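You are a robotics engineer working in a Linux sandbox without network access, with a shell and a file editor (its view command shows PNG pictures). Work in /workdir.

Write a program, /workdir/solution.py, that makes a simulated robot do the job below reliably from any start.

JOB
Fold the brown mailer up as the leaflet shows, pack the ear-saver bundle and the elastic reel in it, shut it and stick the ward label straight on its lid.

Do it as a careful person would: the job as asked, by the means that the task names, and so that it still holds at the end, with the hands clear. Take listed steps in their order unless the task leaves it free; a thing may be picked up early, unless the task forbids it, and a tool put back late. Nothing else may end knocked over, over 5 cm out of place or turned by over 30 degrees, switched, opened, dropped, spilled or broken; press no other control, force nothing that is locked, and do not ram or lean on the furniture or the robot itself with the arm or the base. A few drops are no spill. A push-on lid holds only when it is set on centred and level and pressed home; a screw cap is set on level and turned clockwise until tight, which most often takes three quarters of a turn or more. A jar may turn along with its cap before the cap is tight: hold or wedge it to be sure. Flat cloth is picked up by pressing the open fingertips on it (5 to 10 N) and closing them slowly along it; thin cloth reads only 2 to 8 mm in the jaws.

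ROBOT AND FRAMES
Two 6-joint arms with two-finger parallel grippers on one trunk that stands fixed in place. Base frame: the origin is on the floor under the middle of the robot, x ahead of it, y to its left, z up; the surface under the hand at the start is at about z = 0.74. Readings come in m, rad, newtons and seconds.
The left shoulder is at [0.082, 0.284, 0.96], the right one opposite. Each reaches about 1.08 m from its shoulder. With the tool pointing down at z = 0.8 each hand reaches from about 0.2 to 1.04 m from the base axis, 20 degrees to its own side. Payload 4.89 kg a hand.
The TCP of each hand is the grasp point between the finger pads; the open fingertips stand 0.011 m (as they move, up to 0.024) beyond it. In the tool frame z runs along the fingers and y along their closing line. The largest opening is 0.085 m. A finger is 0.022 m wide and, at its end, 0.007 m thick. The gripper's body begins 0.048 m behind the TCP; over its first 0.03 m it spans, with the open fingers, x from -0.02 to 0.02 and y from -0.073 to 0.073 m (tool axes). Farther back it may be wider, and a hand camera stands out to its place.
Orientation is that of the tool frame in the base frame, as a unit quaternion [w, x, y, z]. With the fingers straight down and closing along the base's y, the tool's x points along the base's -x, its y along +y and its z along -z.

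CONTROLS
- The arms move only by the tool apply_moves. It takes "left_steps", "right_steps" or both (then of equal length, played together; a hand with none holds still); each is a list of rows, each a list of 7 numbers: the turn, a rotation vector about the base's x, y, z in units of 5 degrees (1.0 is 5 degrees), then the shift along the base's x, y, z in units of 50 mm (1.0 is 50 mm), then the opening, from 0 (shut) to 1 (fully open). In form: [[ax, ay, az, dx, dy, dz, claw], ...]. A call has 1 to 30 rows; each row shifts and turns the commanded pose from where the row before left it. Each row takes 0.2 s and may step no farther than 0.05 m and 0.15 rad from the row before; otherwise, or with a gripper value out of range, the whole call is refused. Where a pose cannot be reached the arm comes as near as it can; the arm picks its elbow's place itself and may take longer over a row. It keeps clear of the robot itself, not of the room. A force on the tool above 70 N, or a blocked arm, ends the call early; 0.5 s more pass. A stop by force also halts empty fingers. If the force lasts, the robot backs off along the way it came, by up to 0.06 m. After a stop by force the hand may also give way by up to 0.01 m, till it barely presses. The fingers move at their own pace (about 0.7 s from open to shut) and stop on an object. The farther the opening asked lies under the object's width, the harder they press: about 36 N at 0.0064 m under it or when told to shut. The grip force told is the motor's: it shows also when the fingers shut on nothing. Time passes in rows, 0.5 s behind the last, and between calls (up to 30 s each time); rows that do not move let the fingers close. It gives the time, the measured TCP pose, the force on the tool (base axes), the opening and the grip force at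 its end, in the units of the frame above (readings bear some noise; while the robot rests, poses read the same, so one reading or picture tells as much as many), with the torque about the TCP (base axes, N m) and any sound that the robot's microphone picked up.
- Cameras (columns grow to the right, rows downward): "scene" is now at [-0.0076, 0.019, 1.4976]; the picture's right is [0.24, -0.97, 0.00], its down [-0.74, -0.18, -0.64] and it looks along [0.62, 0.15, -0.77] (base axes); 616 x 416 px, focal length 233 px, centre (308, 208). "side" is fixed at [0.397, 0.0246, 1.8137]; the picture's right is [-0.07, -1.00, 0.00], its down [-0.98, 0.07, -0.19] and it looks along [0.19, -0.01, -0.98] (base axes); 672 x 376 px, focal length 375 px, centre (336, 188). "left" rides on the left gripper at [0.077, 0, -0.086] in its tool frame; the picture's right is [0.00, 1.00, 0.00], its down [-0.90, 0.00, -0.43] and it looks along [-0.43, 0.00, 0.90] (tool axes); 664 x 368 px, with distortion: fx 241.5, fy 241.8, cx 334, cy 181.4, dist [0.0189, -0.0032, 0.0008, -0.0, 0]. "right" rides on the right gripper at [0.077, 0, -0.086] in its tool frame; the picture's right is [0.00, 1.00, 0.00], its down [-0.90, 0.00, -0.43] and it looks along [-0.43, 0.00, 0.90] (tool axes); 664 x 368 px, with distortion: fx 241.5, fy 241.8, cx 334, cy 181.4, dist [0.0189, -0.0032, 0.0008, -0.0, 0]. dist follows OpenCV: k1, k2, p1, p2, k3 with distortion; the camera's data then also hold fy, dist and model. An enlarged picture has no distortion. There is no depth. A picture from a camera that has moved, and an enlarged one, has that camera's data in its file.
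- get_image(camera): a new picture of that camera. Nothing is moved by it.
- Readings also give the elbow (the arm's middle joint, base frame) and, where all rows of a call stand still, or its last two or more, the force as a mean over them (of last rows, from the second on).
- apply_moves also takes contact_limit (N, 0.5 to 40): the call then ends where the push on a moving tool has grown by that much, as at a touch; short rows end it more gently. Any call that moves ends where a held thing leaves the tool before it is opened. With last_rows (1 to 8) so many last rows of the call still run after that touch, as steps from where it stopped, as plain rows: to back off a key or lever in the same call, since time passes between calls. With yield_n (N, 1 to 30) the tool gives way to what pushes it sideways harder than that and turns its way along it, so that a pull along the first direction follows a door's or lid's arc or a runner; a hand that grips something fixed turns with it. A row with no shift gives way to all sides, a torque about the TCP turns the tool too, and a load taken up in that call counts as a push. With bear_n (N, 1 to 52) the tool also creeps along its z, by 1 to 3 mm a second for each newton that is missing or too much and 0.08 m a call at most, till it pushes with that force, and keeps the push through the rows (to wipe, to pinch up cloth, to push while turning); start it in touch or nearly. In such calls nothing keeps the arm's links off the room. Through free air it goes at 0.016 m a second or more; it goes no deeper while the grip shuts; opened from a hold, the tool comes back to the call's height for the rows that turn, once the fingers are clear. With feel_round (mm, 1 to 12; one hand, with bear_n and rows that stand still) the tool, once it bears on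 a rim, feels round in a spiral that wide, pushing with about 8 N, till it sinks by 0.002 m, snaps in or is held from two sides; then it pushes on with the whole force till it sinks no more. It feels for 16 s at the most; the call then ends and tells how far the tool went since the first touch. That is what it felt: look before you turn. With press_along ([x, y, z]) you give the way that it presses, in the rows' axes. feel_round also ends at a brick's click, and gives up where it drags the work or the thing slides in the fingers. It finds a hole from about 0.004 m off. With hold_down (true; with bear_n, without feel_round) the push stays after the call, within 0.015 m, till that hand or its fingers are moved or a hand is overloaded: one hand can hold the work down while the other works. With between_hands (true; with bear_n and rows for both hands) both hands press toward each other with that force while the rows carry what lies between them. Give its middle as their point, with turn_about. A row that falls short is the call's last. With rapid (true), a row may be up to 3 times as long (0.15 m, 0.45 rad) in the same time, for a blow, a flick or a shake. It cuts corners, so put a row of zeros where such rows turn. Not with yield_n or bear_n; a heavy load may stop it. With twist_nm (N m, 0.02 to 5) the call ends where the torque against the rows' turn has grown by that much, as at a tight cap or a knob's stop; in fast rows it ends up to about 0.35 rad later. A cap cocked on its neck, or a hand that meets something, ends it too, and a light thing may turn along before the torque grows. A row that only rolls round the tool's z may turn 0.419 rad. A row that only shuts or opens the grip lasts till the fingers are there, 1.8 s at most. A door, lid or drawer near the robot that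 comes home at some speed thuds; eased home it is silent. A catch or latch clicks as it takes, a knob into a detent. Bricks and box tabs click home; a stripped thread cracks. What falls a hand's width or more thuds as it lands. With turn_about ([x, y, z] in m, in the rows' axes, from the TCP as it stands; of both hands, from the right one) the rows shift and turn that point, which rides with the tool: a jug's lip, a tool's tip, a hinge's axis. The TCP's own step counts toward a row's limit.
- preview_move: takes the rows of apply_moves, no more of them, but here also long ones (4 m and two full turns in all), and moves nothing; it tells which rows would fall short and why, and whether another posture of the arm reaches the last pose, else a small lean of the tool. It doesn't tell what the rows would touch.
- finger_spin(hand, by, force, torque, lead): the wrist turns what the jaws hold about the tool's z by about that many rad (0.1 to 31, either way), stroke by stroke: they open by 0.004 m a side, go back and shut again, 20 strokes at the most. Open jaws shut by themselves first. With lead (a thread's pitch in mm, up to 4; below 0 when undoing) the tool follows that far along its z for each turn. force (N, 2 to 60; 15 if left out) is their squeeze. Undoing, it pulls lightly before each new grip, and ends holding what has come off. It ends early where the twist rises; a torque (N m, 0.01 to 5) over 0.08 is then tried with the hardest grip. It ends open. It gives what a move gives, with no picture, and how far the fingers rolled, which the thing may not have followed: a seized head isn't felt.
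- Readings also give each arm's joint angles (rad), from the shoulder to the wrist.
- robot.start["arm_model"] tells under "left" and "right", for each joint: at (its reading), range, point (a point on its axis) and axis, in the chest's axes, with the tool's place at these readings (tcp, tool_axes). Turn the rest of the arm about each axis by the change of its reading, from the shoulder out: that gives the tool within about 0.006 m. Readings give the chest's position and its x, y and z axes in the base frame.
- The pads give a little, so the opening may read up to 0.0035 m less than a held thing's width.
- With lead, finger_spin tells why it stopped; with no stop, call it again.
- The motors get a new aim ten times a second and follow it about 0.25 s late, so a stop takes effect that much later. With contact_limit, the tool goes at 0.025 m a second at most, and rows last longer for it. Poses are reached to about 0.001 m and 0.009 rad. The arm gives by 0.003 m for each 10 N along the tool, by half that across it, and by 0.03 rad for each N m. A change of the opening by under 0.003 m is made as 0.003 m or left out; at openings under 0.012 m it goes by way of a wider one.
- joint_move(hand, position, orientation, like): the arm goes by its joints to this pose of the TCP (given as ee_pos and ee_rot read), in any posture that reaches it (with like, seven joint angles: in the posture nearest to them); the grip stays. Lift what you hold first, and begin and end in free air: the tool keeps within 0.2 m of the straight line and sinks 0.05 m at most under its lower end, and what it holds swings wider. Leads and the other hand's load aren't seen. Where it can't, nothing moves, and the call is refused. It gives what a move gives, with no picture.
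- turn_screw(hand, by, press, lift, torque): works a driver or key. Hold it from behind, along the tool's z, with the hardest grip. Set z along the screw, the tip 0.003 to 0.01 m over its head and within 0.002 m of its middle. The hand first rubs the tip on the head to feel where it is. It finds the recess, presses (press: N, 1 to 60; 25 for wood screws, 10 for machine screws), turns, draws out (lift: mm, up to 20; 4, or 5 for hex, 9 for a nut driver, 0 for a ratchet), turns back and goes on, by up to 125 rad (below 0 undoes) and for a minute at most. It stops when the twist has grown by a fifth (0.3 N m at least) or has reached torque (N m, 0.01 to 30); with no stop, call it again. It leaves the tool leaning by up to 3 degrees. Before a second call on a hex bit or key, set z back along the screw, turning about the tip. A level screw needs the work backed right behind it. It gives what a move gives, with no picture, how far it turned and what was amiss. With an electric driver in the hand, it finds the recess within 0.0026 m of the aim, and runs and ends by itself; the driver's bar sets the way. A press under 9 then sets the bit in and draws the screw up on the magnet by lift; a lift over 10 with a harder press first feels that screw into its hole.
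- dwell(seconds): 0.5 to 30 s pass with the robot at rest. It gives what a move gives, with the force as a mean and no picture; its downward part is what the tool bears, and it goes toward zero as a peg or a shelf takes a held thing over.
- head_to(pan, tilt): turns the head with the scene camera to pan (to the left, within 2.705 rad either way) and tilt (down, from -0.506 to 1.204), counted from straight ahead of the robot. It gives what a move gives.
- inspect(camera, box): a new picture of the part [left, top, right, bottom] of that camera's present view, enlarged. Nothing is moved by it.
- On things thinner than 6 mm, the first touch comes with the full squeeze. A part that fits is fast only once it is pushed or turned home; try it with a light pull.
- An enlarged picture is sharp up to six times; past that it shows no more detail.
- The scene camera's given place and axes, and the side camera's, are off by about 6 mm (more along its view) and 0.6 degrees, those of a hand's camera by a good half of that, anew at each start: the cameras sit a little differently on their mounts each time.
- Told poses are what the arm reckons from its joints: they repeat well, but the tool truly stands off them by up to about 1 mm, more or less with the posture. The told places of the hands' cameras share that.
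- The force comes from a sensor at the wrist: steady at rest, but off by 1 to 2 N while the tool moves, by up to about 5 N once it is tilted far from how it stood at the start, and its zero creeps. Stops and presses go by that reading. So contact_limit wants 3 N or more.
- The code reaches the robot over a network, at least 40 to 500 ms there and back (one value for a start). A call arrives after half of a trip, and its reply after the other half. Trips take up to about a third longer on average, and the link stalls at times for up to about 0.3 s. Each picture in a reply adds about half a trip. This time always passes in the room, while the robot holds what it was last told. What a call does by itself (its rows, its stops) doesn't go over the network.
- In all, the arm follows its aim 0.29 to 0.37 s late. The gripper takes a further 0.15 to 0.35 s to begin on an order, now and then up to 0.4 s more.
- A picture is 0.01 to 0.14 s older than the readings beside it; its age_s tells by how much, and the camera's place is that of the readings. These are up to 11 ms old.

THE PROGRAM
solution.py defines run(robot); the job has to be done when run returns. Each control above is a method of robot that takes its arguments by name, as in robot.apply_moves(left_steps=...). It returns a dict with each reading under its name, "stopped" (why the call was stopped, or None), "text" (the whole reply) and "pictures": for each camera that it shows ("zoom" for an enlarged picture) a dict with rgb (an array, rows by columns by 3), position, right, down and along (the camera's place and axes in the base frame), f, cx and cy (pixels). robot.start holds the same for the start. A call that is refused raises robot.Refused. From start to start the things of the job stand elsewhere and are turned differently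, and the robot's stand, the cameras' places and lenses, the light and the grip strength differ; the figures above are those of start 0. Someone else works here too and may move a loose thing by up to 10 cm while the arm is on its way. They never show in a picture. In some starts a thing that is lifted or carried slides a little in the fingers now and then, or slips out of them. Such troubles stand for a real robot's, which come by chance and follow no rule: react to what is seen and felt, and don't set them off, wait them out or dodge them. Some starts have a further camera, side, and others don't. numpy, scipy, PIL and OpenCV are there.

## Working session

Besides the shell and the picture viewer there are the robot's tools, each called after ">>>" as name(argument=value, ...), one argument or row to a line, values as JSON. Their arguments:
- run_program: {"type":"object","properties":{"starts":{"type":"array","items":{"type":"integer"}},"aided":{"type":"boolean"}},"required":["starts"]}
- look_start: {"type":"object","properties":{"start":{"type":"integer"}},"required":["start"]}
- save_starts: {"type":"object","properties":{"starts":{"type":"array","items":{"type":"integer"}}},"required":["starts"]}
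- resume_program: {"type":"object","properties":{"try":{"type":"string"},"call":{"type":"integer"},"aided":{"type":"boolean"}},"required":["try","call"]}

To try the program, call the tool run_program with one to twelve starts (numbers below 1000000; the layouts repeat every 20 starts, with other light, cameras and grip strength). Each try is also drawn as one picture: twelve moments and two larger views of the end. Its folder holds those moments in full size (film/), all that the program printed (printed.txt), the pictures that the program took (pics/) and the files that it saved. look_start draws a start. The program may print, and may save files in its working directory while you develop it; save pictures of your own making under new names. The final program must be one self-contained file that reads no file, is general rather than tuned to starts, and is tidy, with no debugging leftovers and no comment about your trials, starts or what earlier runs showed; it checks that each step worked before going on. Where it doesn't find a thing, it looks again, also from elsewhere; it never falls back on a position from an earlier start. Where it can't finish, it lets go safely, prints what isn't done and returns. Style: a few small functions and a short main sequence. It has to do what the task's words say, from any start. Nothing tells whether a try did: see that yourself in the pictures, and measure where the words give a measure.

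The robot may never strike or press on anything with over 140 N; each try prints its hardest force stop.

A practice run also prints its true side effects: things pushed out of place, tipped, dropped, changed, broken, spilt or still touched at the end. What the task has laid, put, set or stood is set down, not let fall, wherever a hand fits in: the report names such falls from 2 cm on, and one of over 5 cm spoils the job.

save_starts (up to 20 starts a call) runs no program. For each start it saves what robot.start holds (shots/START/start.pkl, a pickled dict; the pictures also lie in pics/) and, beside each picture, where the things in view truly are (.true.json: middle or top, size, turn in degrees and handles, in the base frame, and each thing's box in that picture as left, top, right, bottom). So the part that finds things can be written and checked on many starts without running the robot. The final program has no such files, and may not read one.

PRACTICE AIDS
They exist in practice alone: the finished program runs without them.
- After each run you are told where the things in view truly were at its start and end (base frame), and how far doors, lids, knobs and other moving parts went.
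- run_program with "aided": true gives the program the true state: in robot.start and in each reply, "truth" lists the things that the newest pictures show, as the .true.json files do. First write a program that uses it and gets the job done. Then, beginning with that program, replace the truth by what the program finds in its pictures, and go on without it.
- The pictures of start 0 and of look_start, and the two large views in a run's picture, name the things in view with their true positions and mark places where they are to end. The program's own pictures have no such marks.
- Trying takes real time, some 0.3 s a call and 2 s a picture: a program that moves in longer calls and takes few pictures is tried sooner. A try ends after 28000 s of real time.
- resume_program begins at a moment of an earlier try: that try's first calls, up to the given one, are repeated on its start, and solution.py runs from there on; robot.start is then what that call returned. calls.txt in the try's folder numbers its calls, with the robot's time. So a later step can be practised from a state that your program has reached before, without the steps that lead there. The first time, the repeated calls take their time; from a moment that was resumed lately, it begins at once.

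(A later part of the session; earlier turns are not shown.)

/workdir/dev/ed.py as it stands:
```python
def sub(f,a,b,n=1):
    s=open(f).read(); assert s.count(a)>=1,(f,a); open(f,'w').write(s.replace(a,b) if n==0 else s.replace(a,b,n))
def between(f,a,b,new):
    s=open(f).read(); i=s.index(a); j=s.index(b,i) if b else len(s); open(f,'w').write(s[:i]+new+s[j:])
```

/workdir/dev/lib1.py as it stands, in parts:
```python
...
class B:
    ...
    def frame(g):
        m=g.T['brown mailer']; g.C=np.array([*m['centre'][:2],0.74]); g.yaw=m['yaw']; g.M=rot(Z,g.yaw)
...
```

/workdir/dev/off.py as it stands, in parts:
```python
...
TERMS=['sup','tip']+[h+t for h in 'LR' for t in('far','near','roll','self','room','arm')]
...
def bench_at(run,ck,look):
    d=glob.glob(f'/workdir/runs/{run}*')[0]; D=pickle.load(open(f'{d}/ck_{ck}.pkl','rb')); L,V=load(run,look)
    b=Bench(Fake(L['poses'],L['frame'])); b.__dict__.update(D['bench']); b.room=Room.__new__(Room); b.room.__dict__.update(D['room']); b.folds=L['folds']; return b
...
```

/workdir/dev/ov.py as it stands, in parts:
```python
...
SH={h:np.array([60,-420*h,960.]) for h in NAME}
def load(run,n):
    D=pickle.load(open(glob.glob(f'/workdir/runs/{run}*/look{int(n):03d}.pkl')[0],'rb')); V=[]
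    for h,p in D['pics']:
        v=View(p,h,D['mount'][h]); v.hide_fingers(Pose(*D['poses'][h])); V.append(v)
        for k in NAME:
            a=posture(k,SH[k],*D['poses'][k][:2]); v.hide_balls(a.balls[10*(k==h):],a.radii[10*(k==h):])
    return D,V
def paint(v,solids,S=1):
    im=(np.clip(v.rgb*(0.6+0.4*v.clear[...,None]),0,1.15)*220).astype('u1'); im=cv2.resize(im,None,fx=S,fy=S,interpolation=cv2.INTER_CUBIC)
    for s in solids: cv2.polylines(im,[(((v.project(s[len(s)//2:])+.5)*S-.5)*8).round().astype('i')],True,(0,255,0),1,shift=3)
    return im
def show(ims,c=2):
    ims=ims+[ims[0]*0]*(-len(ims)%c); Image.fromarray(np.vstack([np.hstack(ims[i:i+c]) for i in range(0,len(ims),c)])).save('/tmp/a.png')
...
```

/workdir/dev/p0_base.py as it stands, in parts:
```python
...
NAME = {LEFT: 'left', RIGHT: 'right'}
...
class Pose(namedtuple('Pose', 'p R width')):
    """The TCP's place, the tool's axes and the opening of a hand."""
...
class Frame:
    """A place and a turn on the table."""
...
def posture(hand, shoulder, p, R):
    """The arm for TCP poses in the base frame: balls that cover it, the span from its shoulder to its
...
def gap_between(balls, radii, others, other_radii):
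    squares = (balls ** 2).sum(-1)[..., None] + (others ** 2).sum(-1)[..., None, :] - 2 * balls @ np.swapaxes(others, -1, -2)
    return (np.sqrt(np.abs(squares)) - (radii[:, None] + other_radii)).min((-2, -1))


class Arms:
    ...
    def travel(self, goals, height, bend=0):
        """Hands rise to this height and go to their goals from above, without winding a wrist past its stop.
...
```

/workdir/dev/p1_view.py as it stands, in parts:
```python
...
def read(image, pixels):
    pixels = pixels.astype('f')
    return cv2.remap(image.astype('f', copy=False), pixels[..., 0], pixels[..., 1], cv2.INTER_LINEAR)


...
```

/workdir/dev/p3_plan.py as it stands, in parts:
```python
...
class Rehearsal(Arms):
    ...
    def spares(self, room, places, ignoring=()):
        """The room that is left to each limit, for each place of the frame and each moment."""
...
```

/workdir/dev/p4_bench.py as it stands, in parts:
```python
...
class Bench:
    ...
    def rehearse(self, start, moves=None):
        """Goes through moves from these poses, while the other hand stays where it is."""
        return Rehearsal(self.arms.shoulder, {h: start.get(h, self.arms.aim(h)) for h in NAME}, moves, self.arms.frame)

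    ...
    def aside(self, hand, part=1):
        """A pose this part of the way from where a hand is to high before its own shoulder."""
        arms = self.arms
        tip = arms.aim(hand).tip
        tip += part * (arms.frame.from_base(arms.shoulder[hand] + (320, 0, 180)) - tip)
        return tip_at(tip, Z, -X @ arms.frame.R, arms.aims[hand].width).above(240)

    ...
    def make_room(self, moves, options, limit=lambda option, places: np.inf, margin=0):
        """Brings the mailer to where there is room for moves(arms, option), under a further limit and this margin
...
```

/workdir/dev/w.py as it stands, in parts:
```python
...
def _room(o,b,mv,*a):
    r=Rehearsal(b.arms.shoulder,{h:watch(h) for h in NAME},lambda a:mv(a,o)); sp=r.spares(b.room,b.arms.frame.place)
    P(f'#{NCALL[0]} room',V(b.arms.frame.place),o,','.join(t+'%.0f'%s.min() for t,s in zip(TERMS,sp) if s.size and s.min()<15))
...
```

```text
truly, at the end (base frame, m): brown mailer middle [0.442, -0.098, 0.742], turned -95.0 degrees; brown mailer inside top [0.446, -0.099, 0.743], turned -95.0 degrees; elastic reel middle [0.636, -0.606, 0.749], turned 177.0 degrees; ward label middle [0.363, -0.816, 0.815], turned -101.0 degrees; brown mailer left back ear middle [0.539, 0.018, 0.742], turned to 0.0 degrees (shut 90.0, open 0.0); brown mailer front wall middle [0.354, -0.09, 0.742], turned to -0.1 degrees (shut 90.0, open 0.0); brown mailer back wall middle [0.53, -0.106, 0.742], turned to 0.0 degrees (shut 90.0, open 0.0); brown mailer left lid wing middle [0.626, 0.001, 0.742], turned to 0.4 degrees (shut 90.0, open 0.0); brown mailer left outer wall middle [0.454, 0.036, 0.741], turned to -0.4 degrees (shut 90.0, open 0.0); brown mailer lid middle [0.616, -0.114, 0.742], turned to -0.0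 degrees (shut 90.0, open 0.0); brown mailer left wall top middle [0.457, 0.071, 0.741], turned to 0.0 degrees (shut 90.0, open 0.0); brown mailer right front ear middle [0.344, -0.215, 0.742], turned to 0.1 degrees (shut 90.0, open 0.0); brown mailer left front ear middle [0.367, 0.034, 0.742], turned to 0.0 degrees (shut 90.0, open 0.0); brown mailer left inner wall middle [0.46, 0.105, 0.741], turned to 0.0 degrees (shut 90.0, open 0.0); brown mailer tuck flap middle [0.698, -0.121, 0.742], turned to 0.1 degrees (shut 90.0, open 0.0); brown mailer right outer wall middle [0.43, -0.233, 0.742], turned to -0.0 degrees (shut 90.0, open 0.0)
truly, parts that move: brown mailer back wall turns from 90 (shut) to 0 (open) degrees: -0 at the start, -0 to -0 on the way, 0 at the end; brown mailer lid turns from 90 (shut) to 0 (open) degrees: -0 at the start, -0 to 0.1 on the way, -0 at the end; brown mailer right back ear turns from 90 (shut) to 0 (open) degrees: 0 at the start, 0 to 0.3 on the way, 0.1 at the end; brown mailer right lid wing turns from 90 (shut) to 0 (open) degrees: 0 at the start, 0 to 0 on the way, 0 at the end; brown mailer right outer wall turns from 90 (shut) to 0 (open) degrees: -0 at the start, -0 to -0 on the way, -0 at the end; brown mailer tuck flap turns from 90 (shut) to 0 (open) degrees: -0 at the start, -0 to 0.1 on the way, 0.1 at the end; brown mailer left back ear turns from 90 (shut) to 0 (open) degrees: 0 at the start, 0 to 0 on the way, 0 at the end; brown mailer right wall top turns from 90 (shut) to 0 (open) degrees: 0 at the start, 0 to 0 on the way, 0 at the end

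start 235: the program ran to its end; ended at 873 s after 344 calls; force stops 1, the hardest at 70 N; side effects: none; picture: runs/064_start235/film.png
truly, at the start (base frame, m): brown mailer middle [0.704, -0.053, 0.741], turned 83.0 degrees; ear-saver bundle middle [0.589, 0.207, 0.749], turned -157.0 degrees; brown mailer inside top [0.7, -0.053, 0.743], turned 83.0 degrees; elastic reel middle [0.453, 0.218, 0.749], turned -2.0 degrees; ward label middle [0.937, -0.301, 0.815], turned -67.0 degrees; brown mailer left lid wing middle [0.516, -0.147, 0.741], turned to 0.0 degrees (shut 90.0, open 0.0); brown mailer left back ear middle [0.602, -0.167, 0.741], turned to 0.0 degrees (shut 90.0, open 0.0); brown mailer right back ear middle [0.633, 0.081, 0.741], turned to 0.0 degrees (shut 90.0, open 0.0); brown mailer right lid wing middle [0.544, 0.082, 0.741], turned to 0.0 degrees (shut 90.0, open 0.0); brown mailer right inner wall middle [0.728, 0.149, 0.741], turned to 0.0 degrees (shut 90.0, open 0.0); brown mailer right wall top middle [0.724, 0.115, 0.741], turned to 0.0 degrees (shut 90.0, open 0.0); brown mailer left inner wall middle [0.679, -0.256, 0.741], turned to 0.0 degrees (shut 90.0, open 0.0); brown mailer left wall top middle [0.683, -0.222, 0.741], turned to 0.0 degrees (shut 90.0, open 0.0); brown mailer left outer wall middle [0.687, -0.187, 0.741], turned to -0.0 degrees (shut 90.0, open 0.0); brown mailer right outer wall middle [0.72, 0.081, 0.741], turned to -0.0 degrees (shut 90.0, open 0.0); brown mailer lid middle [0.53, -0.032, 0.741], turned to -0.0 degrees (shut 90.0, open 0.0)
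truly, at the end (base frame, m): ward label middle [0.62, -0.201, 0.804], turned -80.0 degrees; brown mailer left wall top middle [0.605, -0.081, 0.804], turned to 90.5 degrees (shut 90.0, open 0.0); brown mailer right wall top middle [0.641, -0.278, 0.804], turned to 93.1 degrees (shut 90.0, open 0.0); brown mailer left outer wall middle [0.604, -0.078, 0.773], turned to 89.6 degrees (shut 90.0, open 0.0); brown mailer right outer wall middle [0.642, -0.281, 0.773], turned to 89.6 degrees (shut 90.0, open 0.0); brown mailer left lid wing middle [0.608, -0.094, 0.78], turned to 103.2 degrees (shut 90.0, open 0.0); brown mailer left inner wall middle [0.605, -0.085, 0.773], turned to 88.9 degrees (shut 90.0, open 0.0); brown mailer right lid wing middle [0.64, -0.265, 0.78], turned to 103.2 degrees (shut 90.0, open 0.0); brown mailer right inner wall middle [0.641, -0.274, 0.773], turned to 86.3 degrees (shut 90.0, open 0.0); brown mailer lid middle [0.623, -0.179, 0.802], turned to 91.5 degrees (shut 90.0, open 0.0); brown mailer front wall middle [0.567, -0.19, 0.773], turned to 89.4 degrees (shut 90.0, open 0.0); brown mailer tuck flap middle [0.57, -0.189, 0.772], turned to 88.1 degrees (shut 90.0, open 0.0); brown mailer back wall middle [0.678, -0.169, 0.773], turned to 90.9 degrees (shut 90.0, open 0.0); label feeder middle [0.98, -0.282, 0.777], turned -67.0 degrees
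truly, parts that move: brown mailer left lid wing turns from 90 (shut) to 0 (open) degrees: 0 at the start, 0 to 172 on the way, 103.2 at the end; brown mailer left back ear turns from 90 (shut) to 0 (open) degrees: 0 at the start, -62.6 to 153.5 on the way, 89.5 at the end; brown mailer right back ear turns from 90 (shut) to 0 (open) degrees: 0 at the start, -62.4 to 154.2 on the way, 89.5 at the end; brown mailer right lid wing turns from 90 (shut) to 0 (open) degrees: 0 at the start, -0.1 to 172 on the way, 103.2 at the end; brown mailer right inner wall turns from 90 (shut) to 0 (open) degrees: 0 at the start, 0 to 109.9 on the way, 86.3 at the end; brown mailer right wall top turns from 90 (shut) to 0 (open) degrees: 0 at the start, 0 to 98.9 on the way, 93.1 at the end; brown mailer left inner wall turns from 90 (shut) to 0 (open) degrees: 0 at the start, 0 to 105.7 on the way, 88.9 at the end; brown mailer left wall top turns from 90 (shut) to 0 (open) degrees: 0 at the start, -0.9 to 96.3 on the way, 90.5 at the end

start 236: the program ran to its end; ended at 630 s after 299 calls; force stops 0; side effects: none; picture: runs/064_start236/film.png
truly, at the start (base frame, m): brown mailer middle [0.596, -0.005, 0.741], turned -34.0 degrees; ear-saver bundle middle [0.477, 0.223, 0.749], turned 88.0 degrees; brown mailer inside top [0.599, -0.002, 0.743], turned -34.0 degrees; elastic reel middle [0.654, 0.331, 0.749], turned 51.0 degrees; ward label middle [0.968, -0.222, 0.815], turned -10.0 degrees; brown mailer left lid wing middle [0.598, 0.204, 0.741], turned to 0.0 degrees (shut 90.0, open 0.0); brown mailer tuck flap middle [0.739, 0.209, 0.741], turned to -0.0 degrees (shut 90.0, open 0.0); brown mailer right front ear middle [0.652, -0.147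, 0.741], turned to -0.0 degrees (shut 90.0, open 0.0); small stock carton middle [0.771, 0.544, 0.785], turned -45.0 degrees; brown mailer left back ear middle [0.541, 0.136, 0.741], turned to 0.0 degrees (shut 90.0, open 0.0); brown mailer lid middle [0.693, 0.14, 0.741], turned to -0.0 degrees (shut 90.0, open 0.0); brown mailer front wall middle [0.548, -0.078, 0.741], turned to 0.0 degrees (shut 90.0, open 0.0); brown mailer right outer wall middle [0.709, -0.08, 0.741], turned to -0.0 degrees (shut 90.0, open 0.0); brown mailer right wall top middle [0.738, -0.1, 0.741], turned to 0.0 degrees (shut 90.0, open 0.0); brown mailer right inner wall middle [0.766, -0.119, 0.741], turned to 0.0 degrees (shut 90.0, open 0.0); brown mailer back wall middle [0.645, 0.068, 0.741], turned to -0.0 degrees (shut 90.0, open 0.0)
truly, at the end (base frame, m): ward label middle [0.684, -0.096, 0.804], turned -76.0 degrees; brown mailer left wall top middle [0.655, 0.021, 0.804], turned to 92.0 degrees (shut 90.0, open 0.0); brown mailer right wall top middle [0.707, -0.173, 0.804], turned to 93.6 degrees (shut 90.0, open 0.0); brown mailer left outer wall middle [0.654, 0.024, 0.773], turned to 89.6 degrees (shut 90.0, open 0.0); brown mailer right outer wall middle [0.707, -0.176, 0.773], turned to 89.6 degrees (shut 90.0, open 0.0); brown mailer left lid wing middle [0.66, 0.008, 0.78], turned to 103.2 degrees (shut 90.0, open 0.0); brown mailer left inner wall middle [0.656, 0.017, 0.773], turned to 87.3 degrees (shut 90.0, open 0.0); brown mailer right lid wing middle [0.704, -0.16, 0.78], turned to 103.2 degrees (shut 90.0, open 0.0); brown mailer right inner wall middle [0.706, -0.169, 0.773], turned to 85.7 degrees (shut 90.0, open 0.0); brown mailer lid middle [0.681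, -0.076, 0.802], turned to 91.5 degrees (shut 90.0, open 0.0); brown mailer front wall middle [0.626, -0.091, 0.773], turned to 89.4 degrees (shut 90.0, open 0.0); brown mailer back wall middle [0.735, -0.062, 0.773], turned to 90.9 degrees (shut 90.0, open 0.0); label feeder middle [0.978, -0.175, 0.777], turned -10.0 degrees; leaflet middle [0.96, 0.281, 0.873], turned -49.0 degrees
truly, parts that move: brown mailer left lid wing turns from 90 (shut) to 0 (open) degrees: 0 at the start, -0.1 to 172 on the way, 103.2 at the end; brown mailer tuck flap turns from 90 (shut) to 0 (open) degrees: -0 at the start, -0 to 113.2 on the way, 88.1 at the end; brown mailer right front ear turns from 90 (shut) to 0 (open) degrees: -0 at the start, -0.2 to 163.6 on the way, 89.5 at the end; brown mailer left back ear turns from 90 (shut) to 0 (open) degrees: 0 at the start, -62.7 to 154.1 on the way, 89.5 at the end; brown mailer lid turns from 90 (shut) to 0 (open) degrees: -0 at the start, -1.4 to 91.5 on the way, 91.5 at the end; brown mailer front wall turns from 90 (shut) to 0 (open) degrees: 0 at the start, 0 to 133.3 on the way, 89.4 at the end; brown mailer right outer wall turns from 90 (shut) to 0 (open) degrees: -0 at the start, -0 to 90.4 on the way, 89.6 at the end; brown mailer right wall top turns from 90 (shut) to 0 (open) degrees: 0 at the start, 0 to 99 on the way, 93.6 at the end

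start 237: the program ran to its end; ended at 531 s after 269 calls; force stops 0; side effects: none; picture: runs/064_start237/film.png
truly, at the start (base frame, m): brown mailer middle [0.6, -0.079, 0.741], turned -17.0 degrees; ear-saver bundle middle [0.386, 0.08, 0.749], turned 46.0 degrees; brown mailer inside top [0.601, -0.075, 0.743], turned -17.0 degrees; elastic reel middle [0.302, 0.121, 0.749], turned -177.0 degrees; ward label middle [0.881, -0.221, 0.815], turned -31.0 degrees; brown mailer left lid wing middle [0.541, 0.122, 0.741], turned to 0.0 degrees (shut 90.0, open 0.0); brown mailer left back ear middle [0.506, 0.04, 0.741], turned to 0.0 degrees (shut 90.0, open 0.0); brown mailer lid middle [0.651, 0.087, 0.741], turned to -0.0 degrees (shut 90.0, open 0.0); brown mailer front wall middle [0.574, -0.163, 0.741], turned to 0.0 degrees (shut 90.0, open 0.0); brown mailer tuck flap middle [0.676, 0.167, 0.741], turned to -0.0 degrees (shut 90.0, open 0.0); brown mailer back wall middle [0.626, 0.005, 0.741], turned to -0.0 degrees (shut 90.0, open 0.0); brown mailer left front ear middle [0.455, -0.125, 0.741], turned to -0.0 degrees (shut 90.0, open 0.0); brown mailer right front ear middle [0.694, -0.199, 0.741], turned to -0.0 degrees (shut 90.0, open 0.0); brown mailer left outer wall middle [0.471, -0.04, 0.741], turned to -0.0 degrees (shut 90.0, open 0.0); brown mailer left wall top middle [0.438, -0.029, 0.741], turned to 0.0 degrees (shut 90.0, open 0.0); brown mailer left inner wall middle [0.405, -0.019, 0.741], turned to 0.0 degrees (shut 90.0, open 0.0)
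truly, at the end (base frame, m): ward label middle [0.639, -0.175, 0.804], turned -68.0 degrees; brown mailer left wall top middle [0.596, -0.064, 0.804], turned to 91.2 degrees (shut 90.0, open 0.0); brown mailer right wall top middle [0.673, -0.249, 0.804], turned to 93.8 degrees (shut 90.0, open 0.0); brown mailer left outer wall middle [0.594, -0.061, 0.773], turned to 89.6 degrees (shut 90.0, open 0.0); brown mailer right outer wall middle [0.674, -0.252, 0.773], turned to 89.6 degrees (shut 90.0, open 0.0); brown mailer left lid wing middle [0.602, -0.076, 0.78], turned to 103.2 degrees (shut 90.0, open 0.0); brown mailer left inner wall middle [0.597, -0.068, 0.773], turned to 88.1 degrees (shut 90.0, open 0.0); brown mailer right lid wing middle [0.669, -0.236, 0.78], turned to 103.2 degrees (shut 90.0, open 0.0); brown mailer right inner wall middle [0.671, -0.245, 0.773], turned to 85.5 degrees (shut 90.0, open 0.0); brown mailer lid middle [0.635, -0.156, 0.802], turned to 91.5 degrees (shut 90.0, open 0.0); brown mailer front wall middle [0.582, -0.178, 0.773], turned to 89.3 degrees (shut 90.0, open 0.0); brown mailer back wall middle [0.686, -0.135, 0.773], turned to 90.9 degrees (shut 90.0, open 0.0); label feeder middle [0.905, -0.18, 0.777], turned -31.0 degrees
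truly, parts that move: brown mailer left lid wing turns from 90 (shut) to 0 (open) degrees: 0 at the start, -0.1 to 172 on the way, 103.2 at the end; brown mailer left back ear turns from 90 (shut) to 0 (open) degrees: 0 at the start, -62.2 to 150.7 on the way, 89.5 at the end; brown mailer lid turns from 90 (shut) to 0 (open) degrees: -0 at the start, -1.4 to 91.5 on the way, 91.5 at the end; brown mailer front wall turns from 90 (shut) to 0 (open) degrees: 0 at the start, 0 to 135.1 on the way, 89.3 at the end; brown mailer tuck flap turns from 90 (shut) to 0 (open) degrees: -0 at the start, -0 to 115.1 on the way, 88.1 at the end; brown mailer back wall turns from 90 (shut) to 0 (open) degrees: -0 at the start, -0.1 to 157.2 on the way, 90.9 at the end; brown mailer left front ear turns from 90 (shut) to 0 (open) degrees: -0 at the start, -1.4 to 161.3 on the way, 89.5 at the end; brown mailer right front ear turns from 90 (shut) to 0 (open) degrees: -0 at the start, -1.4 to 163.2 on the way, 89.5 at the end

start 72: the program ran to its end; ended at 797 s after 316 calls; force stops 0; side effects: none; picture: runs/064_start72/film.png
truly, at the start (base frame, m): brown mailer middle [0.424, -0.432, 0.741], turned -103.0 degrees; ear-saver bundle middle [0.333, -0.112, 0.749], turned 51.0 degrees; brown mailer inside top [0.428, -0.433, 0.743], turned -103.0 degrees; elastic reel middle [0.635, -0.163, 0.749], turned -76.0 degrees; ward label middle [0.466, -0.745, 0.815], turned -76.0 degrees; brown mailer right lid wing middle [0.568, -0.584, 0.741], turned to 0.0 degrees (shut 90.0, open 0.0); label feeder middle [0.512, -0.734, 0.777], turned -76.0 degrees; brown mailer right back ear middle [0.48, -0.573, 0.741], turned to 0.0 degrees (shut 90.0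, open 0.0); brown mailer lid middle [0.594, -0.472, 0.741], turned to -0.0 degrees (shut 90.0, open 0.0); brown mailer right outer wall middle [0.393, -0.564, 0.741], turned to -0.0 degrees (shut 90.0, open 0.0); brown mailer right wall top middle [0.386, -0.598, 0.741], turned to 0.0 degrees (shut 90.0, open 0.0); brown mailer back wall middle [0.51, -0.452, 0.741], turned to -0.0 degrees (shut 90.0, open 0.0); brown mailer right inner wall middle [0.378, -0.631, 0.741], turned to 0.0 degrees (shut 90.0, open 0.0); brown mailer tuck flap middle [0.675, -0.49, 0.741], turned to -0.0 degrees (shut 90.0, open 0.0); brown mailer left lid wing middle [0.62, -0.359, 0.741], turned to 0.0 degrees (shut 90.0, open 0.0); brown mailer front wall middle [0.338, -0.412, 0.741], turned to 0.0 degrees (shut 90.0, open 0.0)
truly, at the end (base frame, m): ward label middle [0.497, -0.052, 0.804], turned -105.0 degrees; brown mailer left wall top middle [0.531, 0.062, 0.804], turned to 90.9 degrees (shut 90.0, open 0.0); brown mailer right wall top middle [0.481, -0.133, 0.804], turned to 93.5 degrees (shut 90.0, open 0.0); brown mailer left outer wall middle [0.532, 0.065, 0.773], turned to 89.6 degrees (shut 90.0, open 0.0); brown mailer right outer wall middle [0.48, -0.136, 0.773], turned to 89.6 degrees (shut 90.0, open 0.0); brown mailer right lid wing middle [0.486, -0.12, 0.78], turned to 103.2 degrees (shut 90.0, open 0.0); brown mailer left lid wing middle [0.529, 0.048, 0.78], turned to 103.2 degrees (shut 90.0, open 0.0); brown mailer left inner wall middle [0.53, 0.058, 0.773], turned to 88.5 degrees (shut 90.0, open 0.0); brown mailer right inner wall middle [0.482, -0.129, 0.773], turned to 85.9 degrees (shut 90.0, open 0.0); brown mailer lid middle [0.506, -0.036, 0.802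], turned to 91.5 degrees (shut 90.0, open 0.0); brown mailer front wall middle [0.451, -0.021, 0.773], turned to 89.4 degrees (shut 90.0, open 0.0); brown mailer back wall middle [0.56, -0.049, 0.773], turned to 90.9 degrees (shut 90.0, open 0.0)
truly, parts that move: brown mailer right lid wing turns from 90 (shut) to 0 (open) degrees: 0 at the start, -0.1 to 172 on the way, 103.2 at the end; brown mailer right back ear turns from 90 (shut) to 0 (open) degrees: 0 at the start, -62.7 to 153 on the way, 89.5 at the end; brown mailer lid turns from 90 (shut) to 0 (open) degrees: -0 at the start, -1.2 to 91.5 on the way, 91.5 at the end; brown mailer right outer wall turns from 90 (shut) to 0 (open) degrees: -0 at the start, -0 to 90.4 on the way, 89.6 at the end; brown mailer right wall top turns from 90 (shut) to 0 (open) degrees: 0 at the start, 0 to 98.6 on the way, 93.5 at the end; brown mailer back wall turns from 90 (shut) to 0 (open) degrees: -0 at the start, -0.1 to 157.6 on the way, 90.9 at the end; brown mailer right inner wall turns from 90 (shut) to 0 (open) degrees: 0 at the start, 0 to 100.8 on the way, 85.9 at the end; brown mailer tuck flap turns from 90 (shut) to 0 (open) degrees: -0 at the start, -0 to 112.5 on the way, 88.1 at the end

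start 64: the program ran to its end; ended at 330 s after 146 calls; force stops 0; side effects: none; picture: runs/064_start64/film.png
truly, at the start (base frame, m): brown mailer middle [0.655, 0.111, 0.741], turned -67.0 degrees; ear-saver bundle middle [0.416, 0.267, 0.749], turned -156.0 degrees; brown mailer inside top [0.659, 0.113, 0.743], turned -67.0 degrees; elastic reel middle [0.516, 0.423, 0.749], turned -49.0 degrees; ward label middle [0.894, -0.134, 0.815], turned -76.0 degrees; brown mailer right front ear middle [0.623, -0.038, 0.741], turned to -0.0 degrees (shut 90.0, open 0.0); brown mailer left inner wall middle [0.577, 0.3, 0.741], turned to 0.0 degrees (shut 90.0, open 0.0); brown mailer left wall top middle [0.59, 0.268, 0.741], turned to 0.0 degrees (shut 90.0, open 0.0); brown mailer right inner wall middle [0.733, -0.077, 0.741], turned to 0.0 degrees (shut 90.0, open 0.0); brown mailer right wall top middle [0.72, -0.046, 0.741], turned to 0.0 degrees (shut 90.0, open 0.0); brown mailer right outer wall middle [0.707, -0.014, 0.741], turned to -0.0 degrees (shut 90.0, open 0.0); brown mailer left back ear middle [0.687, 0.26, 0.741], turned to 0.0 degrees (shut 90.0, open 0.0); brown mailer left outer wall middle [0.603, 0.236, 0.741], turned to -0.0 degrees (shut 90.0, open 0.0); small stock carton middle [0.735, 0.651, 0.785], turned -45.0 degrees; brown mailer left lid wing middle [0.772, 0.285, 0.741], turned to 0.0 degrees (shut 90.0, open 0.0); brown mailer front wall middle [0.574, 0.077, 0.741], turned to 0.0 degrees (shut 90.0, open 0.0)
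truly, at the end (base frame, m): brown mailer middle [0.641, -0.015, 0.741], turned -74.0 degrees; ear-saver bundle middle [0.416, 0.267, 0.749], turned -156.0 degrees; brown mailer inside top [0.645, -0.013, 0.743], turned -74.0 degrees; elastic reel middle [0.516, 0.423, 0.749], turned -49.0 degrees; ward label middle [0.894, -0.134, 0.815], turned -76.0 degrees; brown mailer tuck flap middle [0.707, 0.005, 0.942], turned to 0.3 degrees (shut 90.0, open 0.0); brown mailer left lid wing middle [0.67, 0.114, 0.86], turned to 1.4 degrees (shut 90.0, open 0.0); brown mailer lid middle [0.702, 0.003, 0.859], turned to 0.2 degrees (shut 90.0, open 0.0); brown mailer right lid wing middle [0.734, -0.108, 0.86], turned to 0.5 degrees (shut 90.0, open 0.0); brown mailer left front ear middle [0.567, 0.075, 0.779], turned to 73.8 degrees (shut 90.0, open 0.0); brown mailer left back ear middle [0.644, 0.098, 0.773], turned to 73.9 degrees (shut 90.0, open 0.0); brown mailer front wall middle [0.575, -0.034, 0.77], turned to 67.2 degrees (shut 90.0, open 0.0); brown mailer right front ear middle [0.61, -0.154, 0.769], turned to -0.2 degrees (shut 90.0, open 0.0); brown mailer left outer wall middle [0.603, 0.115, 0.743], turned to 3.4 degrees (shut 90.0, open 0.0); brown mailer back wall middle [0.697, 0.002, 0.773], turned to 86.3 degrees (shut 90.0, open 0.0); brown mailer left wall top middle [0.594, 0.148, 0.746], turned to 13.3 degrees (shut 90.0, open 0.0)
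truly, parts that move: brown mailer right front ear turns from 90 (shut) to 0 (open) degrees: -0 at the start, -0.2 to -0 on the way, -0.2 at the end; brown mailer left inner wall turns from 90 (shut) to 0 (open) degrees: 0 at the start, -0.3 to 5.6 on the way, -0.3 at the end; brown mailer left wall top turns from 90 (shut) to 0 (open) degrees: 0 at the start, -1 to 13.3 on the way, 13.3 at the end; brown mailer right inner wall turns from 90 (shut) to 0 (open) degrees: 0 at the start, -0.2 to 0 on the way, -0.2 at the end; brown mailer right wall top turns from 90 (shut) to 0 (open) degrees: 0 at the start, -0.3 to 0 on the way, -0.2 at the end; brown mailer right outer wall turns from 90 (shut) to 0 (open) degrees: -0 at the start, -0.5 to 1 on the way, 0.6 at the end; brown mailer left back ear turns from 90 (shut) to 0 (open) degrees: 0 at the start, -63.4 to 145.9 on the way, 73.9 at the end; brown mailer left outer wall turns from 90 (shut) to 0 (open) degrees: -0 at the start, -0.1 to 10.9 on the way, 3.4 at the end

start 42: the program ran to its end; ended at 48 s after 21 calls; force stops 1, the hardest at 113 N; side effects: none; picture: runs/064_start42/film.png
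truly, at the start (base frame, m): brown mailer middle [0.617, -0.036, 0.741], turned 25.0 degrees; ear-saver bundle middle [0.781, 0.238, 0.749], turned 101.0 degrees; brown mailer inside top [0.616, -0.032, 0.743], turned 25.0 degrees; elastic reel middle [0.634, 0.296, 0.749], turned -39.0 degrees; ward label middle [0.732, -0.345, 0.815], turned -116.0 degrees; brown mailer right lid wing middle [0.649, 0.171, 0.741], turned to 0.0 degrees (shut 90.0, open 0.0); brown mailer tuck flap middle [0.51, 0.198, 0.741], turned to -0.0 degrees (shut 90.0, open 0.0); brown mailer right back ear middle [0.695, 0.095, 0.741], turned to 0.0 degrees (shut 90.0, open 0.0); brown mailer left front ear middle [0.54, -0.167, 0.741], turned to -0.0 degrees (shut 90.0, open 0.0); brown mailer lid middle [0.545, 0.123, 0.741], turned to -0.0 degrees (shut 90.0, open 0.0); brown mailer front wall middle [0.654, -0.116, 0.741], turned to 0.0 degrees (shut 90.0, open 0.0); brown mailer left outer wall middle [0.495, -0.092, 0.741], turned to -0.0 degrees (shut 90.0, open 0.0); brown mailer back wall middle [0.581, 0.044, 0.741], turned to -0.0 degrees (shut 90.0, open 0.0); label feeder middle [0.776, -0.366, 0.777], turned -116.0 degrees; brown mailer left wall top middle [0.463, -0.107, 0.741], turned to -0.0 degrees (shut 90.0, open 0.0); brown mailer right wall top middle [0.772, 0.035, 0.741], turned to 0.0 degrees (shut 90.0, open 0.0)
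truly, at the end (base frame, m): brown mailer middle [0.576, -0.044, 0.742], turned -7.0 degrees; ear-saver bundle middle [0.781, 0.238, 0.749], turned 101.0 degrees; brown mailer inside top [0.577, -0.04, 0.743], turned -7.0 degrees; elastic reel middle [0.634, 0.296, 0.749], turned -39.0 degrees; ward label middle [0.732, -0.345, 0.815], turned -116.0 degrees; brown mailer left front ear middle [0.441, -0.114, 0.742], turned to 0.1 degrees (shut 90.0, open 0.0); brown mailer back wall middle [0.587, 0.043, 0.742], turned to -0.0 degrees (shut 90.0, open 0.0); brown mailer front wall middle [0.565, -0.131, 0.742], turned to 0.0 degrees (shut 90.0, open 0.0); brown mailer left outer wall middle [0.442, -0.027, 0.741], turned to -0.1 degrees (shut 90.0, open 0.0); brown mailer left back ear middle [0.463, 0.058, 0.742], turned to 0.0 degrees (shut 90.0, open 0.0); brown mailer left wall top middle [0.408, -0.023, 0.741], turned to -0.0 degrees (shut 90.0, open 0.0); brown mailer lid middle [0.598, 0.129, 0.742], turned to 0.1 degrees (shut 90.0, open 0.0); brown mailer left inner wall middle [0.374, -0.018, 0.741], turned to -0.0 degrees (shut 90.0, open 0.0); brown mailer left lid wing middle [0.484, 0.144, 0.742], turned to -0.0 degrees (shut 90.0, open 0.0); brown mailer right back ear middle [0.711, 0.026, 0.742], turned to -0.0 degrees (shut 90.0, open 0.0); brown mailer right outer wall middle [0.71, -0.061, 0.742], turned to 0.0 degrees (shut 90.0, open 0.0)
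truly, parts that move: brown mailer right lid wing turns from 90 (shut) to 0 (open) degrees: 0 at the start, 0 to 0.1 on the way, 0.1 at the end; brown mailer tuck flap turns from 90 (shut) to 0 (open) degrees: -0 at the start, -0 to -0 on the way, -0 at the end; brown mailer right back ear turns from 90 (shut) to 0 (open) degrees: 0 at the start, 0 to 0 on the way, -0 at the end; brown mailer left front ear turns from 90 (shut) to 0 (open) degrees: -0 at the start, -0 to 0.1 on the way, 0.1 at the end; brown mailer lid turns from 90 (shut) to 0 (open) degrees: -0 at the start, -0 to 0.1 on the way, 0.1 at the end; brown mailer front wall turns from 90 (shut) to 0 (open) degrees: 0 at the start, 0 to 0 on the way, 0 at the end; brown mailer left outer wall turns from 90 (shut) to 0 (open) degrees: -0 at the start, -0.1 to -0 on the way, -0.1 at the end; brown mailer back wall turns from 90 (shut) to 0 (open) degrees: -0 at the start, -0 to -0 on the way, -0 at the end
```

```bash
/workdir/dev/lq | cut -c1-260
```

```text
064_start220 |0:7 d d d d d  [574 86 -44] 1 Rroom13 |1:105 
  #115 meas [567 -5 -80] q0.46 err[1.3 2.2 0.6]  [567 -5 -80] -1 tip-58,Lroom-81,Rroom-83 c2 c2 |2:185  [566 -8 -81] (-1,(1,1),-1) tip-74,Lroom-35,Rroom-33 
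  #214 FAIL Failed('the bundle could not be picked up') @ pack pack_item pick 
  #215 end riw=85 err[0.4 -1.4 0.1]
064_start224 |0:7 d d d  [591 120 254] -1 |1:84  [656 19 284] -1 tip-61,Lroom-82,Rroom-83 c2 c2 |2:165  [657 17 283] (-1,(1,1),-1) tip-74,Lroom-35,Rroom-33 
  #169 find bundle [-299 -179 -262]err[-0.9 -0.5 -2.8] |3:202 |4:242 
  #244 find feeder [3 2 4]err[-0.7 -4.9 1.5] 
  #244 label [-0.5 4.8 -0.9] 
  #255 label [1.1 1.6 -0.1] 
  #277 label [1.0 0.4 -0.7] |5:278
064_start226 |0:7 d 
  #17 meas [450 -290 266] q0.55 err[3.4 -4.6 0.7] d d  [454 -285 264] -1 sup11,Larm-12 |1:84  [408 -274 275] 1 tip-58,Lroom-89,Rroom-81 c2 c2 |2:163  [408 -40 260] (-1,(1,1),-1) tip-74,Lroom-35,Rroom-33 |3:210 |4:249 
  #251 label [-1.3 3.0 -0.8] 
  #252 FAIL Failed('an arm did not get there: out of reach') @ stick_label fetch_label peel_label fly fly_both move_both play 
  #253 end llw=103 err[520.2 414.4 -11.1]
064_start230 |0:7 d  [581 -47 336] 1 |1:64  [597 -117 285] -1 tip-58,Lroom-81,Rroom-82 c2 c2 |2:146  [599 -119 284] (-1,(1,-1),-1) tip-74,Lroom-35,Rroom-23 |3:183 |4:223 
  #225 label [2.8 3.1 1.0] 
  #236 label [-4.3 2.4 1.3] 
  #258 label [1.0 0.8 -0.1] |5:259
064_start232 |0:7 d d d d d  [426 -297 253] -1 Lfar10,Larm10,Rnear14 |1:104  [508 -212 267] -1 tip-58,Lroom-89,Rroom-86 c2 c2 |2:184  [512 -22 252] (-1,(1,-1),-1) tip-71,Lroom-35,Rroom-33 
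  #217 find reel NOT SEEN 
  #221 find reel NOT SEEN 
  #225 find reel NOT SEEN 
  #229 find reel NOT SEEN 
  #233 find reel NOT SEEN |3:252 |4:292 
  #294 label [2.2 4.0 1.2] 
  #306 label [-1.9 3.3 1.2] 
  #328 label [-0.5 -1.1 -0.3] |5:329
064_start233 |0:7 
  #23 find bundle NOT SEEN 
  #23 carried bundle [495 -651 0] 
  #38 carried reel [633 -609 210] d d #64 heard: thud, thud d d d d d  [428 -96 264] 1 
  #123 STOP in row 8 (right hand): the force on the tool passed its limit at 70 
  #123 FAIL Failed('an arm did not get there: stopped in row 8 (right hand): the force on the tool passed its limit at 70 N (the readings are from after the stop); the comm @ fold_walls fold_front wedge_up move move_both play 
  #124 end err[-0.5 0.6 0.2]
064_start235 |0:7 d 
  #23 STOP in row 7 (right hand): the force on the tool passed its limit at 70 d d d d d d d  [568 -122 232] -1 Lroom14 |1:134  [600 -211 273] -1 tip-59,Lroom-86,Rroom-82 c2 c2 |2:222  [619 -182 280] (1,(1,1),-1) tip-74,Lroom-35,Rroom-33 
  #236 find bundle [-388 41 -260]err[0.2 1.5 -2.7] |3:269 
  #307 meas [618 -181 281] q0.81 err[0.9 -5.1 -0.4] [92] llw=103 rlw=103 |4:308 
  #310 find feeder [5 1 6]err[-0.3 -6.0 0.6] 
  #310 label [0.5 4.2 -0.0] 
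  #318 meas [618 -181 280] q0.79 err[1.3 -5.2 -1.1] 
  #321 label [-0.4 5.3 -1.8] 
  #343 meas [618 -181 281] q0.82 err[0.4 -4.9 -0.2] [94] llw=103 rlw=103 
  #343 label [0.9 -0.9 -0.5] |5:344
064_start236 |0:7 d d d d d  [605 -10 262] -1 |1:104  [675 -72 286] -1 tip-57,Lroom-86,Rroom-76 c2 c2 |2:184  [677 -77 285] (-1,(1,-1),-1) tip-74,Lroom-38,Rroom-33 |3:221 |4:261 
  #265 label [3.0 3.4 1.3] 
  #276 label [-5.5 2.9 1.3] 
  #298 label [1.8 1.0 -1.1] |5:299
064_start237 |0:7 d d  [595 -85 312] 1 sup13 |1:74  [630 -152 294] -1 tip-61,Lroom-86,Rroom-83 c2 c2 
  #148 roll_side riw=85 err[0.1 -5.4 0.5] |2:154  [632 -155 294] (-1,(1,1),-1) tip-71,Lroom-35,Rroom-33 |3:191 |4:231 
  #235 label [-0.2 3.4 -0.5] 
  #246 label [1.5 1.1 -0.6] 
  #268 label [2.1 0.7 -0.3] |5:269
064_start42 |0:7 
  #10 meas [611 -35 25] q0.76 err[-4.7 3.1 -0.3] d 
  #18 STOP in row 8 (left hand): the force on the tool passed its limit at 113 
  #18 FAIL Failed('an arm did not get there: stopped in row 8 (left hand): the force on the tool passed its limit at 113 N (the readings are from after the stop) (hand on @ fold_walls make_room drag_to travel go travel fly_both move 
  #19 end err[-4.1 3.4 -0.2]
064_start64 |0:7 d  [564 96 262] -1 |1:86  [631 -3 284] -1 tip-59,Lroom-83,Rroom-82 
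  #112 fold_ears bw=83 lbe=74 lfe=74 err[-10.9 5.4 -1.1] 
  #143 roll_side bw=85 lbe=74 lfe=74 low=3 lwt=13 err[-10.9 5.4 -1.1] 
  #143 FAIL Failed('the left side wall did not click home') @ fold_sides 
  #144 end bw=85 lbe=74 lfe=74 low=3 lwt=13 err[-10.9 5.4 -1.1]
064_start72 |0:7 d d d d  [439 -290 251] -1 Lfar7,Lroom7 |1:94  [523 -225 270] -1 tip-58,Lroom-81,Rroom-81 c2 c2 |2:181  [504 -34 255] (-1,(1,-1),-1) tip-74,Lroom-35,Rroom-33 
  #213 find reel NOT SEEN 
  #217 find reel NOT SEEN 
  #221 find reel NOT SEEN |3:240 |4:279 
  #281 label [2.2 3.7 0.9] 
  #293 label [-3.3 3.3 0.8] 
  #315 label [-0.3 -0.6 -0.6] |5:316
```

```bash
cd /workdir
sed -i 's/sp=r.spares(b.room,b.arms.frame.place)$/sp=r.spares(b.room,b.arms.frame.place,MAILER)/' dev/w.py
cd runs; sed -n '/== 2/,$p' 064_start220/log.txt | cut -c1-110 | head -18; echo; cut -c1-330 064_start42/log.txt | tail -7; echo; cut -c1-120 064_start233/log.txt | grep -v meas; sed -n '/== 1/,$p' 064_start64/log.txt | cut -c1-110
```

```text
== 2 call 185 t=414 wall=1139
#185 room [566 -8 -81] (-1, (1, 1), -1) tip-74,Lroom-35,Rroom-33
#187 find bundle [-442 -64 106]err[2.1 0.5 1.0]
#189 find bundle [-443 1 106]err[-0.1 2.8 -0.4]
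#191 find bundle [-442 1 105]err[0.9 0.6 -1.4]
#193 find bundle [-442 3 105]err[1.2 2.7 -0.6]
#196 find bundle [-442 1 105]err[0.8 0.5 -0.9]
#198 find bundle [-442 3 105]err[1.1 2.9 -0.6]
#201 find bundle [-441 1 106]err[2.1 1.0 0.4]
#203 find bundle [-442 3 105]err[1.2 2.7 -0.5]
#206 find bundle [-442 0 105]err[0.7 0.3 -1.2]
#208 find bundle [-442 3 106]err[1.2 2.7 -0.4]
#211 find bundle [-442 0 105]err[0.9 0.3 -0.9]
#213 find bundle [-442 3 106]err[1.3 2.8 -0.4]
#214 FAIL Failed('the bundle could not be picked up') @ pack pack_item pick 
 #215 end riw=85 err[0.4 -1.4 0.1]

== 0 call 7 t=14 wall=33
#10 meas [611 -35 25] q0.76 err[-4.7 3.1 -0.3]  
#15  drag [557 -38 -13] 
#17 meas [572 -40 -7] q0.69 err[-4.1 3.4 -0.2]  
  #18 STOP in row 8 (left hand): the force on the tool passed its limit at 113
#18 FAIL Failed('an arm did not get there: stopped in row 8 (left hand): the force on the tool passed its limit at 113 N (the readings are from after the stop) (hand on  @ fold_walls make_room drag_to travel go travel fly_both move_both play 
 #19 end  err[-4.1 3.4 -0.2]

#6 find bundle [275 -131 75]err[-3.3 0.4 0.1]
#6 find reel [433 -109 0]err[-3.3 0.4 0.0]
#6 find feeder [403 -819 259]err[-7.0 5.8 -0.3]
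== 0 call 7 t=14 wall=45
#9 find bundle [-264 -133 -185]err[3.6 -1.8 -0.4]
#11 find bundle [-265 -133 -184]err[2.7 -1.7 -0.1]
  #15 STOP in row 6 (right hand): the held thing left the tool; the commanded 
#23 find bundle NOT SEEN
#23 carried bundle [495 -651 0]
#26 find reel [-318 16 -260]err[1.3 -4.1 0.0]
#28 find reel [-317 16 -250]err[1.7 -4.4 0.0]
#38 find reel [133 306 -257]err[1.4 -3.3 0.0]
#38 carried reel [633 -609 210]
#46  drag [357 -319 259] 
#56  drag [345 -230 262] 
  #64 heard: thud, thud
#66  drag [354 -142 265] 
#76  drag [443 -93 268] 
#86  drag [431 -100 264] 
#96  drag [439 -91 267] 
#106  drag [430 -96 262] 
#109 room [428 -96 264] 1 
#118 cal err[-0.5 0.6 0.2]
  #123 STOP in row 8 (right hand): the force on the tool passed its limit at 70
#123 FAIL Failed('an arm did not get there: stopped in row 8 (right hand): the force on the tool passed its limit at 70 
 #124 end  err[-0.5 0.6 0.2]
== 1 call 86 t=203 wall=526
#96 meas [631 -3 284] q0.50 err[-0.3 0.1 -0.0]  
#97 room [631 -3 284] -1 tip-59,Lroom-83,Rroom-82
#99 meas [629 -3 284] q0.74 err[-0.3 -1.5 -0.3] [68 90] 
#104 meas [635 -5 283] q0.83 err[-1.1 -1.0 -0.1] [89] fw=85 rbe=-35
 #112 fold_ears bw=83 lbe=74 lfe=74 err[-10.9 5.4 -1.1]
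 #143 roll_side bw=85 lbe=74 lfe=74 low=3 lwt=13 err[-10.9 5.4 -1.1]
#143 FAIL Failed('the left side wall did not click home') @ fold_sides 
 #144 end bw=85 lbe=74 lfe=74 low=3 lwt=13 err[-10.9 5.4 -1.1]
```

```bash
cd /workdir/dev; grep -o "(hand on.*" ../runs/064_start42/log.txt | head -2; cat > t15.py <<'E'
exec(open('off.py').read())
b=bench_at('064_start42',0,17); b.measure=lambda *a:None
L,_=load('064_start42',17)
for h in NAME: print(h,b.arms.aims[h].p,b.arms.aims[h].R[:,0]*10)
b.arms.frame=Frame(572,-40,-7)
class Stop(Exception): pass
_t=b.travel
def tr(*a,**k):
    _t(*a,**k); raise Stop
b.travel=tr
try: b.make_room(wall_moves,(1,-1))
except Stop: pass
T=b.arms.trace; print(len(T))
for i,t in enumerate(T[:16]):
    P={h:posture(h,SH[h],t[h].p,t[h].R) for h in NAME}
    print(i+1,t[-1].p,t[1].p,'roll %.0f %.0f'%(P[-1].roll,P[1].roll),'gap %.0f'%gap_between(P[1].balls,P[1].radii,P[-1].balls,P[-1].radii),'hands %.0f'%gap_between(P[1].balls[:10],P[1].radii[:10],P[-1].balls[:10],P[-1].radii[:10]))
E
python t15.py
```

```text
(hand on  @ fold_walls make_room drag_to travel go travel fly_both move_both play 
-1 [693. -70. 970.] [-0. 10.  0.]
1 [420.  -6. 971.] [-9.  4. -0.]
15
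1 [693. -70. 971.] [420.  -6. 971.] roll -60 -61 gap 79 hands 177
2 [660. -53. 971.] [423. -43. 971.] roll -54 -53 gap 51 hands 133
3 [626. -35. 971.] [427. -80. 971.] roll -48 -44 gap 52 hands 99
4 [593. -18. 971.] [449. -93. 971.] roll -43 -36 gap 51 hands 51
5 [559.  -0. 971.] [ 470. -105.  971.] roll -37 -27 gap 16 hands 16
6 [531.  11. 971.] [ 501. -101.  971.] roll -29 -22 gap -0 hands -0
7 [503.  23. 971.] [532. -97. 971.] roll -21 -16 gap 26 hands 26
8 [475.  35. 971.] [563. -93. 971.] roll -13 -10 gap 59 hands 59
9 [462.  33. 971.] [600. -84. 971.] roll -6 -6 gap 76 hands 79
10 [449.  32. 971.] [637. -75. 971.] roll 2 -2 gap 79 hands 102
11 [436.  30. 971.] [674. -66. 971.] roll 10 2 gap 97 hands 136
12 [435.  12. 971.] [711. -57. 971.] roll 18 7 gap 107 hands 159
13 [434.  -5. 971.] [711. -57. 971.] roll 26 7 gap 98 hands 152
14 [433. -23. 971.] [711. -57. 971.] roll 33 7 gap 91 hands 147
15 [433. -23. 971.] [711. -57. 971.] roll 33 7 gap 91 hands 147
```

```bash
cd /workdir/dev; python - <<'E'
from ed import *
between('t15.py',"def tr(*a",None,'''def tr(goals,height,*a):
    asides={h:[b.aside(h,p) for p in np.linspace(0,1,4)] for h in NAME}
    for away,higher,bend in product(range(4),(0,),(0,120,-120)):
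        def go(arms):
            if away: arms.travel({h:p[away] for h,p in asides.items()},240)
            arms.travel(goals,height+higher,bend)
        sp=b.rehearse({},go).spares(b.room,b.arms.frame.place); s=np.maximum(0,15-np.hstack(sp))
        print(away,higher,bend,'%.0f %.0f'%(s.sum(),(s**2).sum()/15),','.join(t+'%.0f'%s.min() for t,s in zip(TERMS,sp) if s.size and s.min()<15))
    raise Stop
b.travel=tr
try: b.make_room(wall_moves,(1,-1))
except Stop: pass
''')
E
python t15.py; cat > t16.py <<'E'
exec(open('off.py').read())
ims=[]
for r,n in (('064_start220',191),('064_start220',193),('064_start232',217),('064_start233',23)):
    D,V=load(r,n); ims.append(paint(V[0],[])); print({k:(np.array(v['centre'])*1e3,v.get('tilt')) for k,v in D['truth'].items() if 'reel' in k or 'bundle' in k},[Pose(*p).tip for p in D['poses'].values()])
show(ims)
E
python t16.py
```

```text
-1 [693. -70. 970.] [-0. 10.  0.]
1 [420.  -6. 971.] [-9.  4. -0.]
0 0 0 235 819 Larm-47,Rarm-55
0 0 120 543 2902 Larm-88,Rarm-88
0 0 -120 0 0 
1 0 0 0 0 
1 0 120 113 479 Larm-67,Rarm-2
1 0 -120 0 0 
2 0 0 0 0 
2 0 120 0 0 
2 0 -120 0 0 
3 0 0 0 0 
3 0 120 0 0 
3 0 -120 0 0 
{'ear-saver bundle': (array([496., 430., 749.]), 0), 'elastic reel': (array([528., 384., 749.]), 0)} [array([497., 429., 939.]), array([ 536., -212.,  960.])]
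{'ear-saver bundle': (array([496., 430., 749.]), 0), 'elastic reel': (array([528., 384., 749.]), 0)} [array([496., 429., 780.]), array([ 536., -212.,  960.])]
{'ear-saver bundle': (array([489., -17., 752.]), 0), 'elastic reel': (array([ 635., -163.,  749.]), 0)} [array([517., 187., 961.]), array([ 633., -164.,  780.])]
{'elastic reel': (array([ 436., -109.,  749.]), 0), 'ear-saver bundle': (array([ 283., -143.,  749.]), 0)} [array([ 500.,    9., 1230.]), array([ 495., -650.,  992.])]
```

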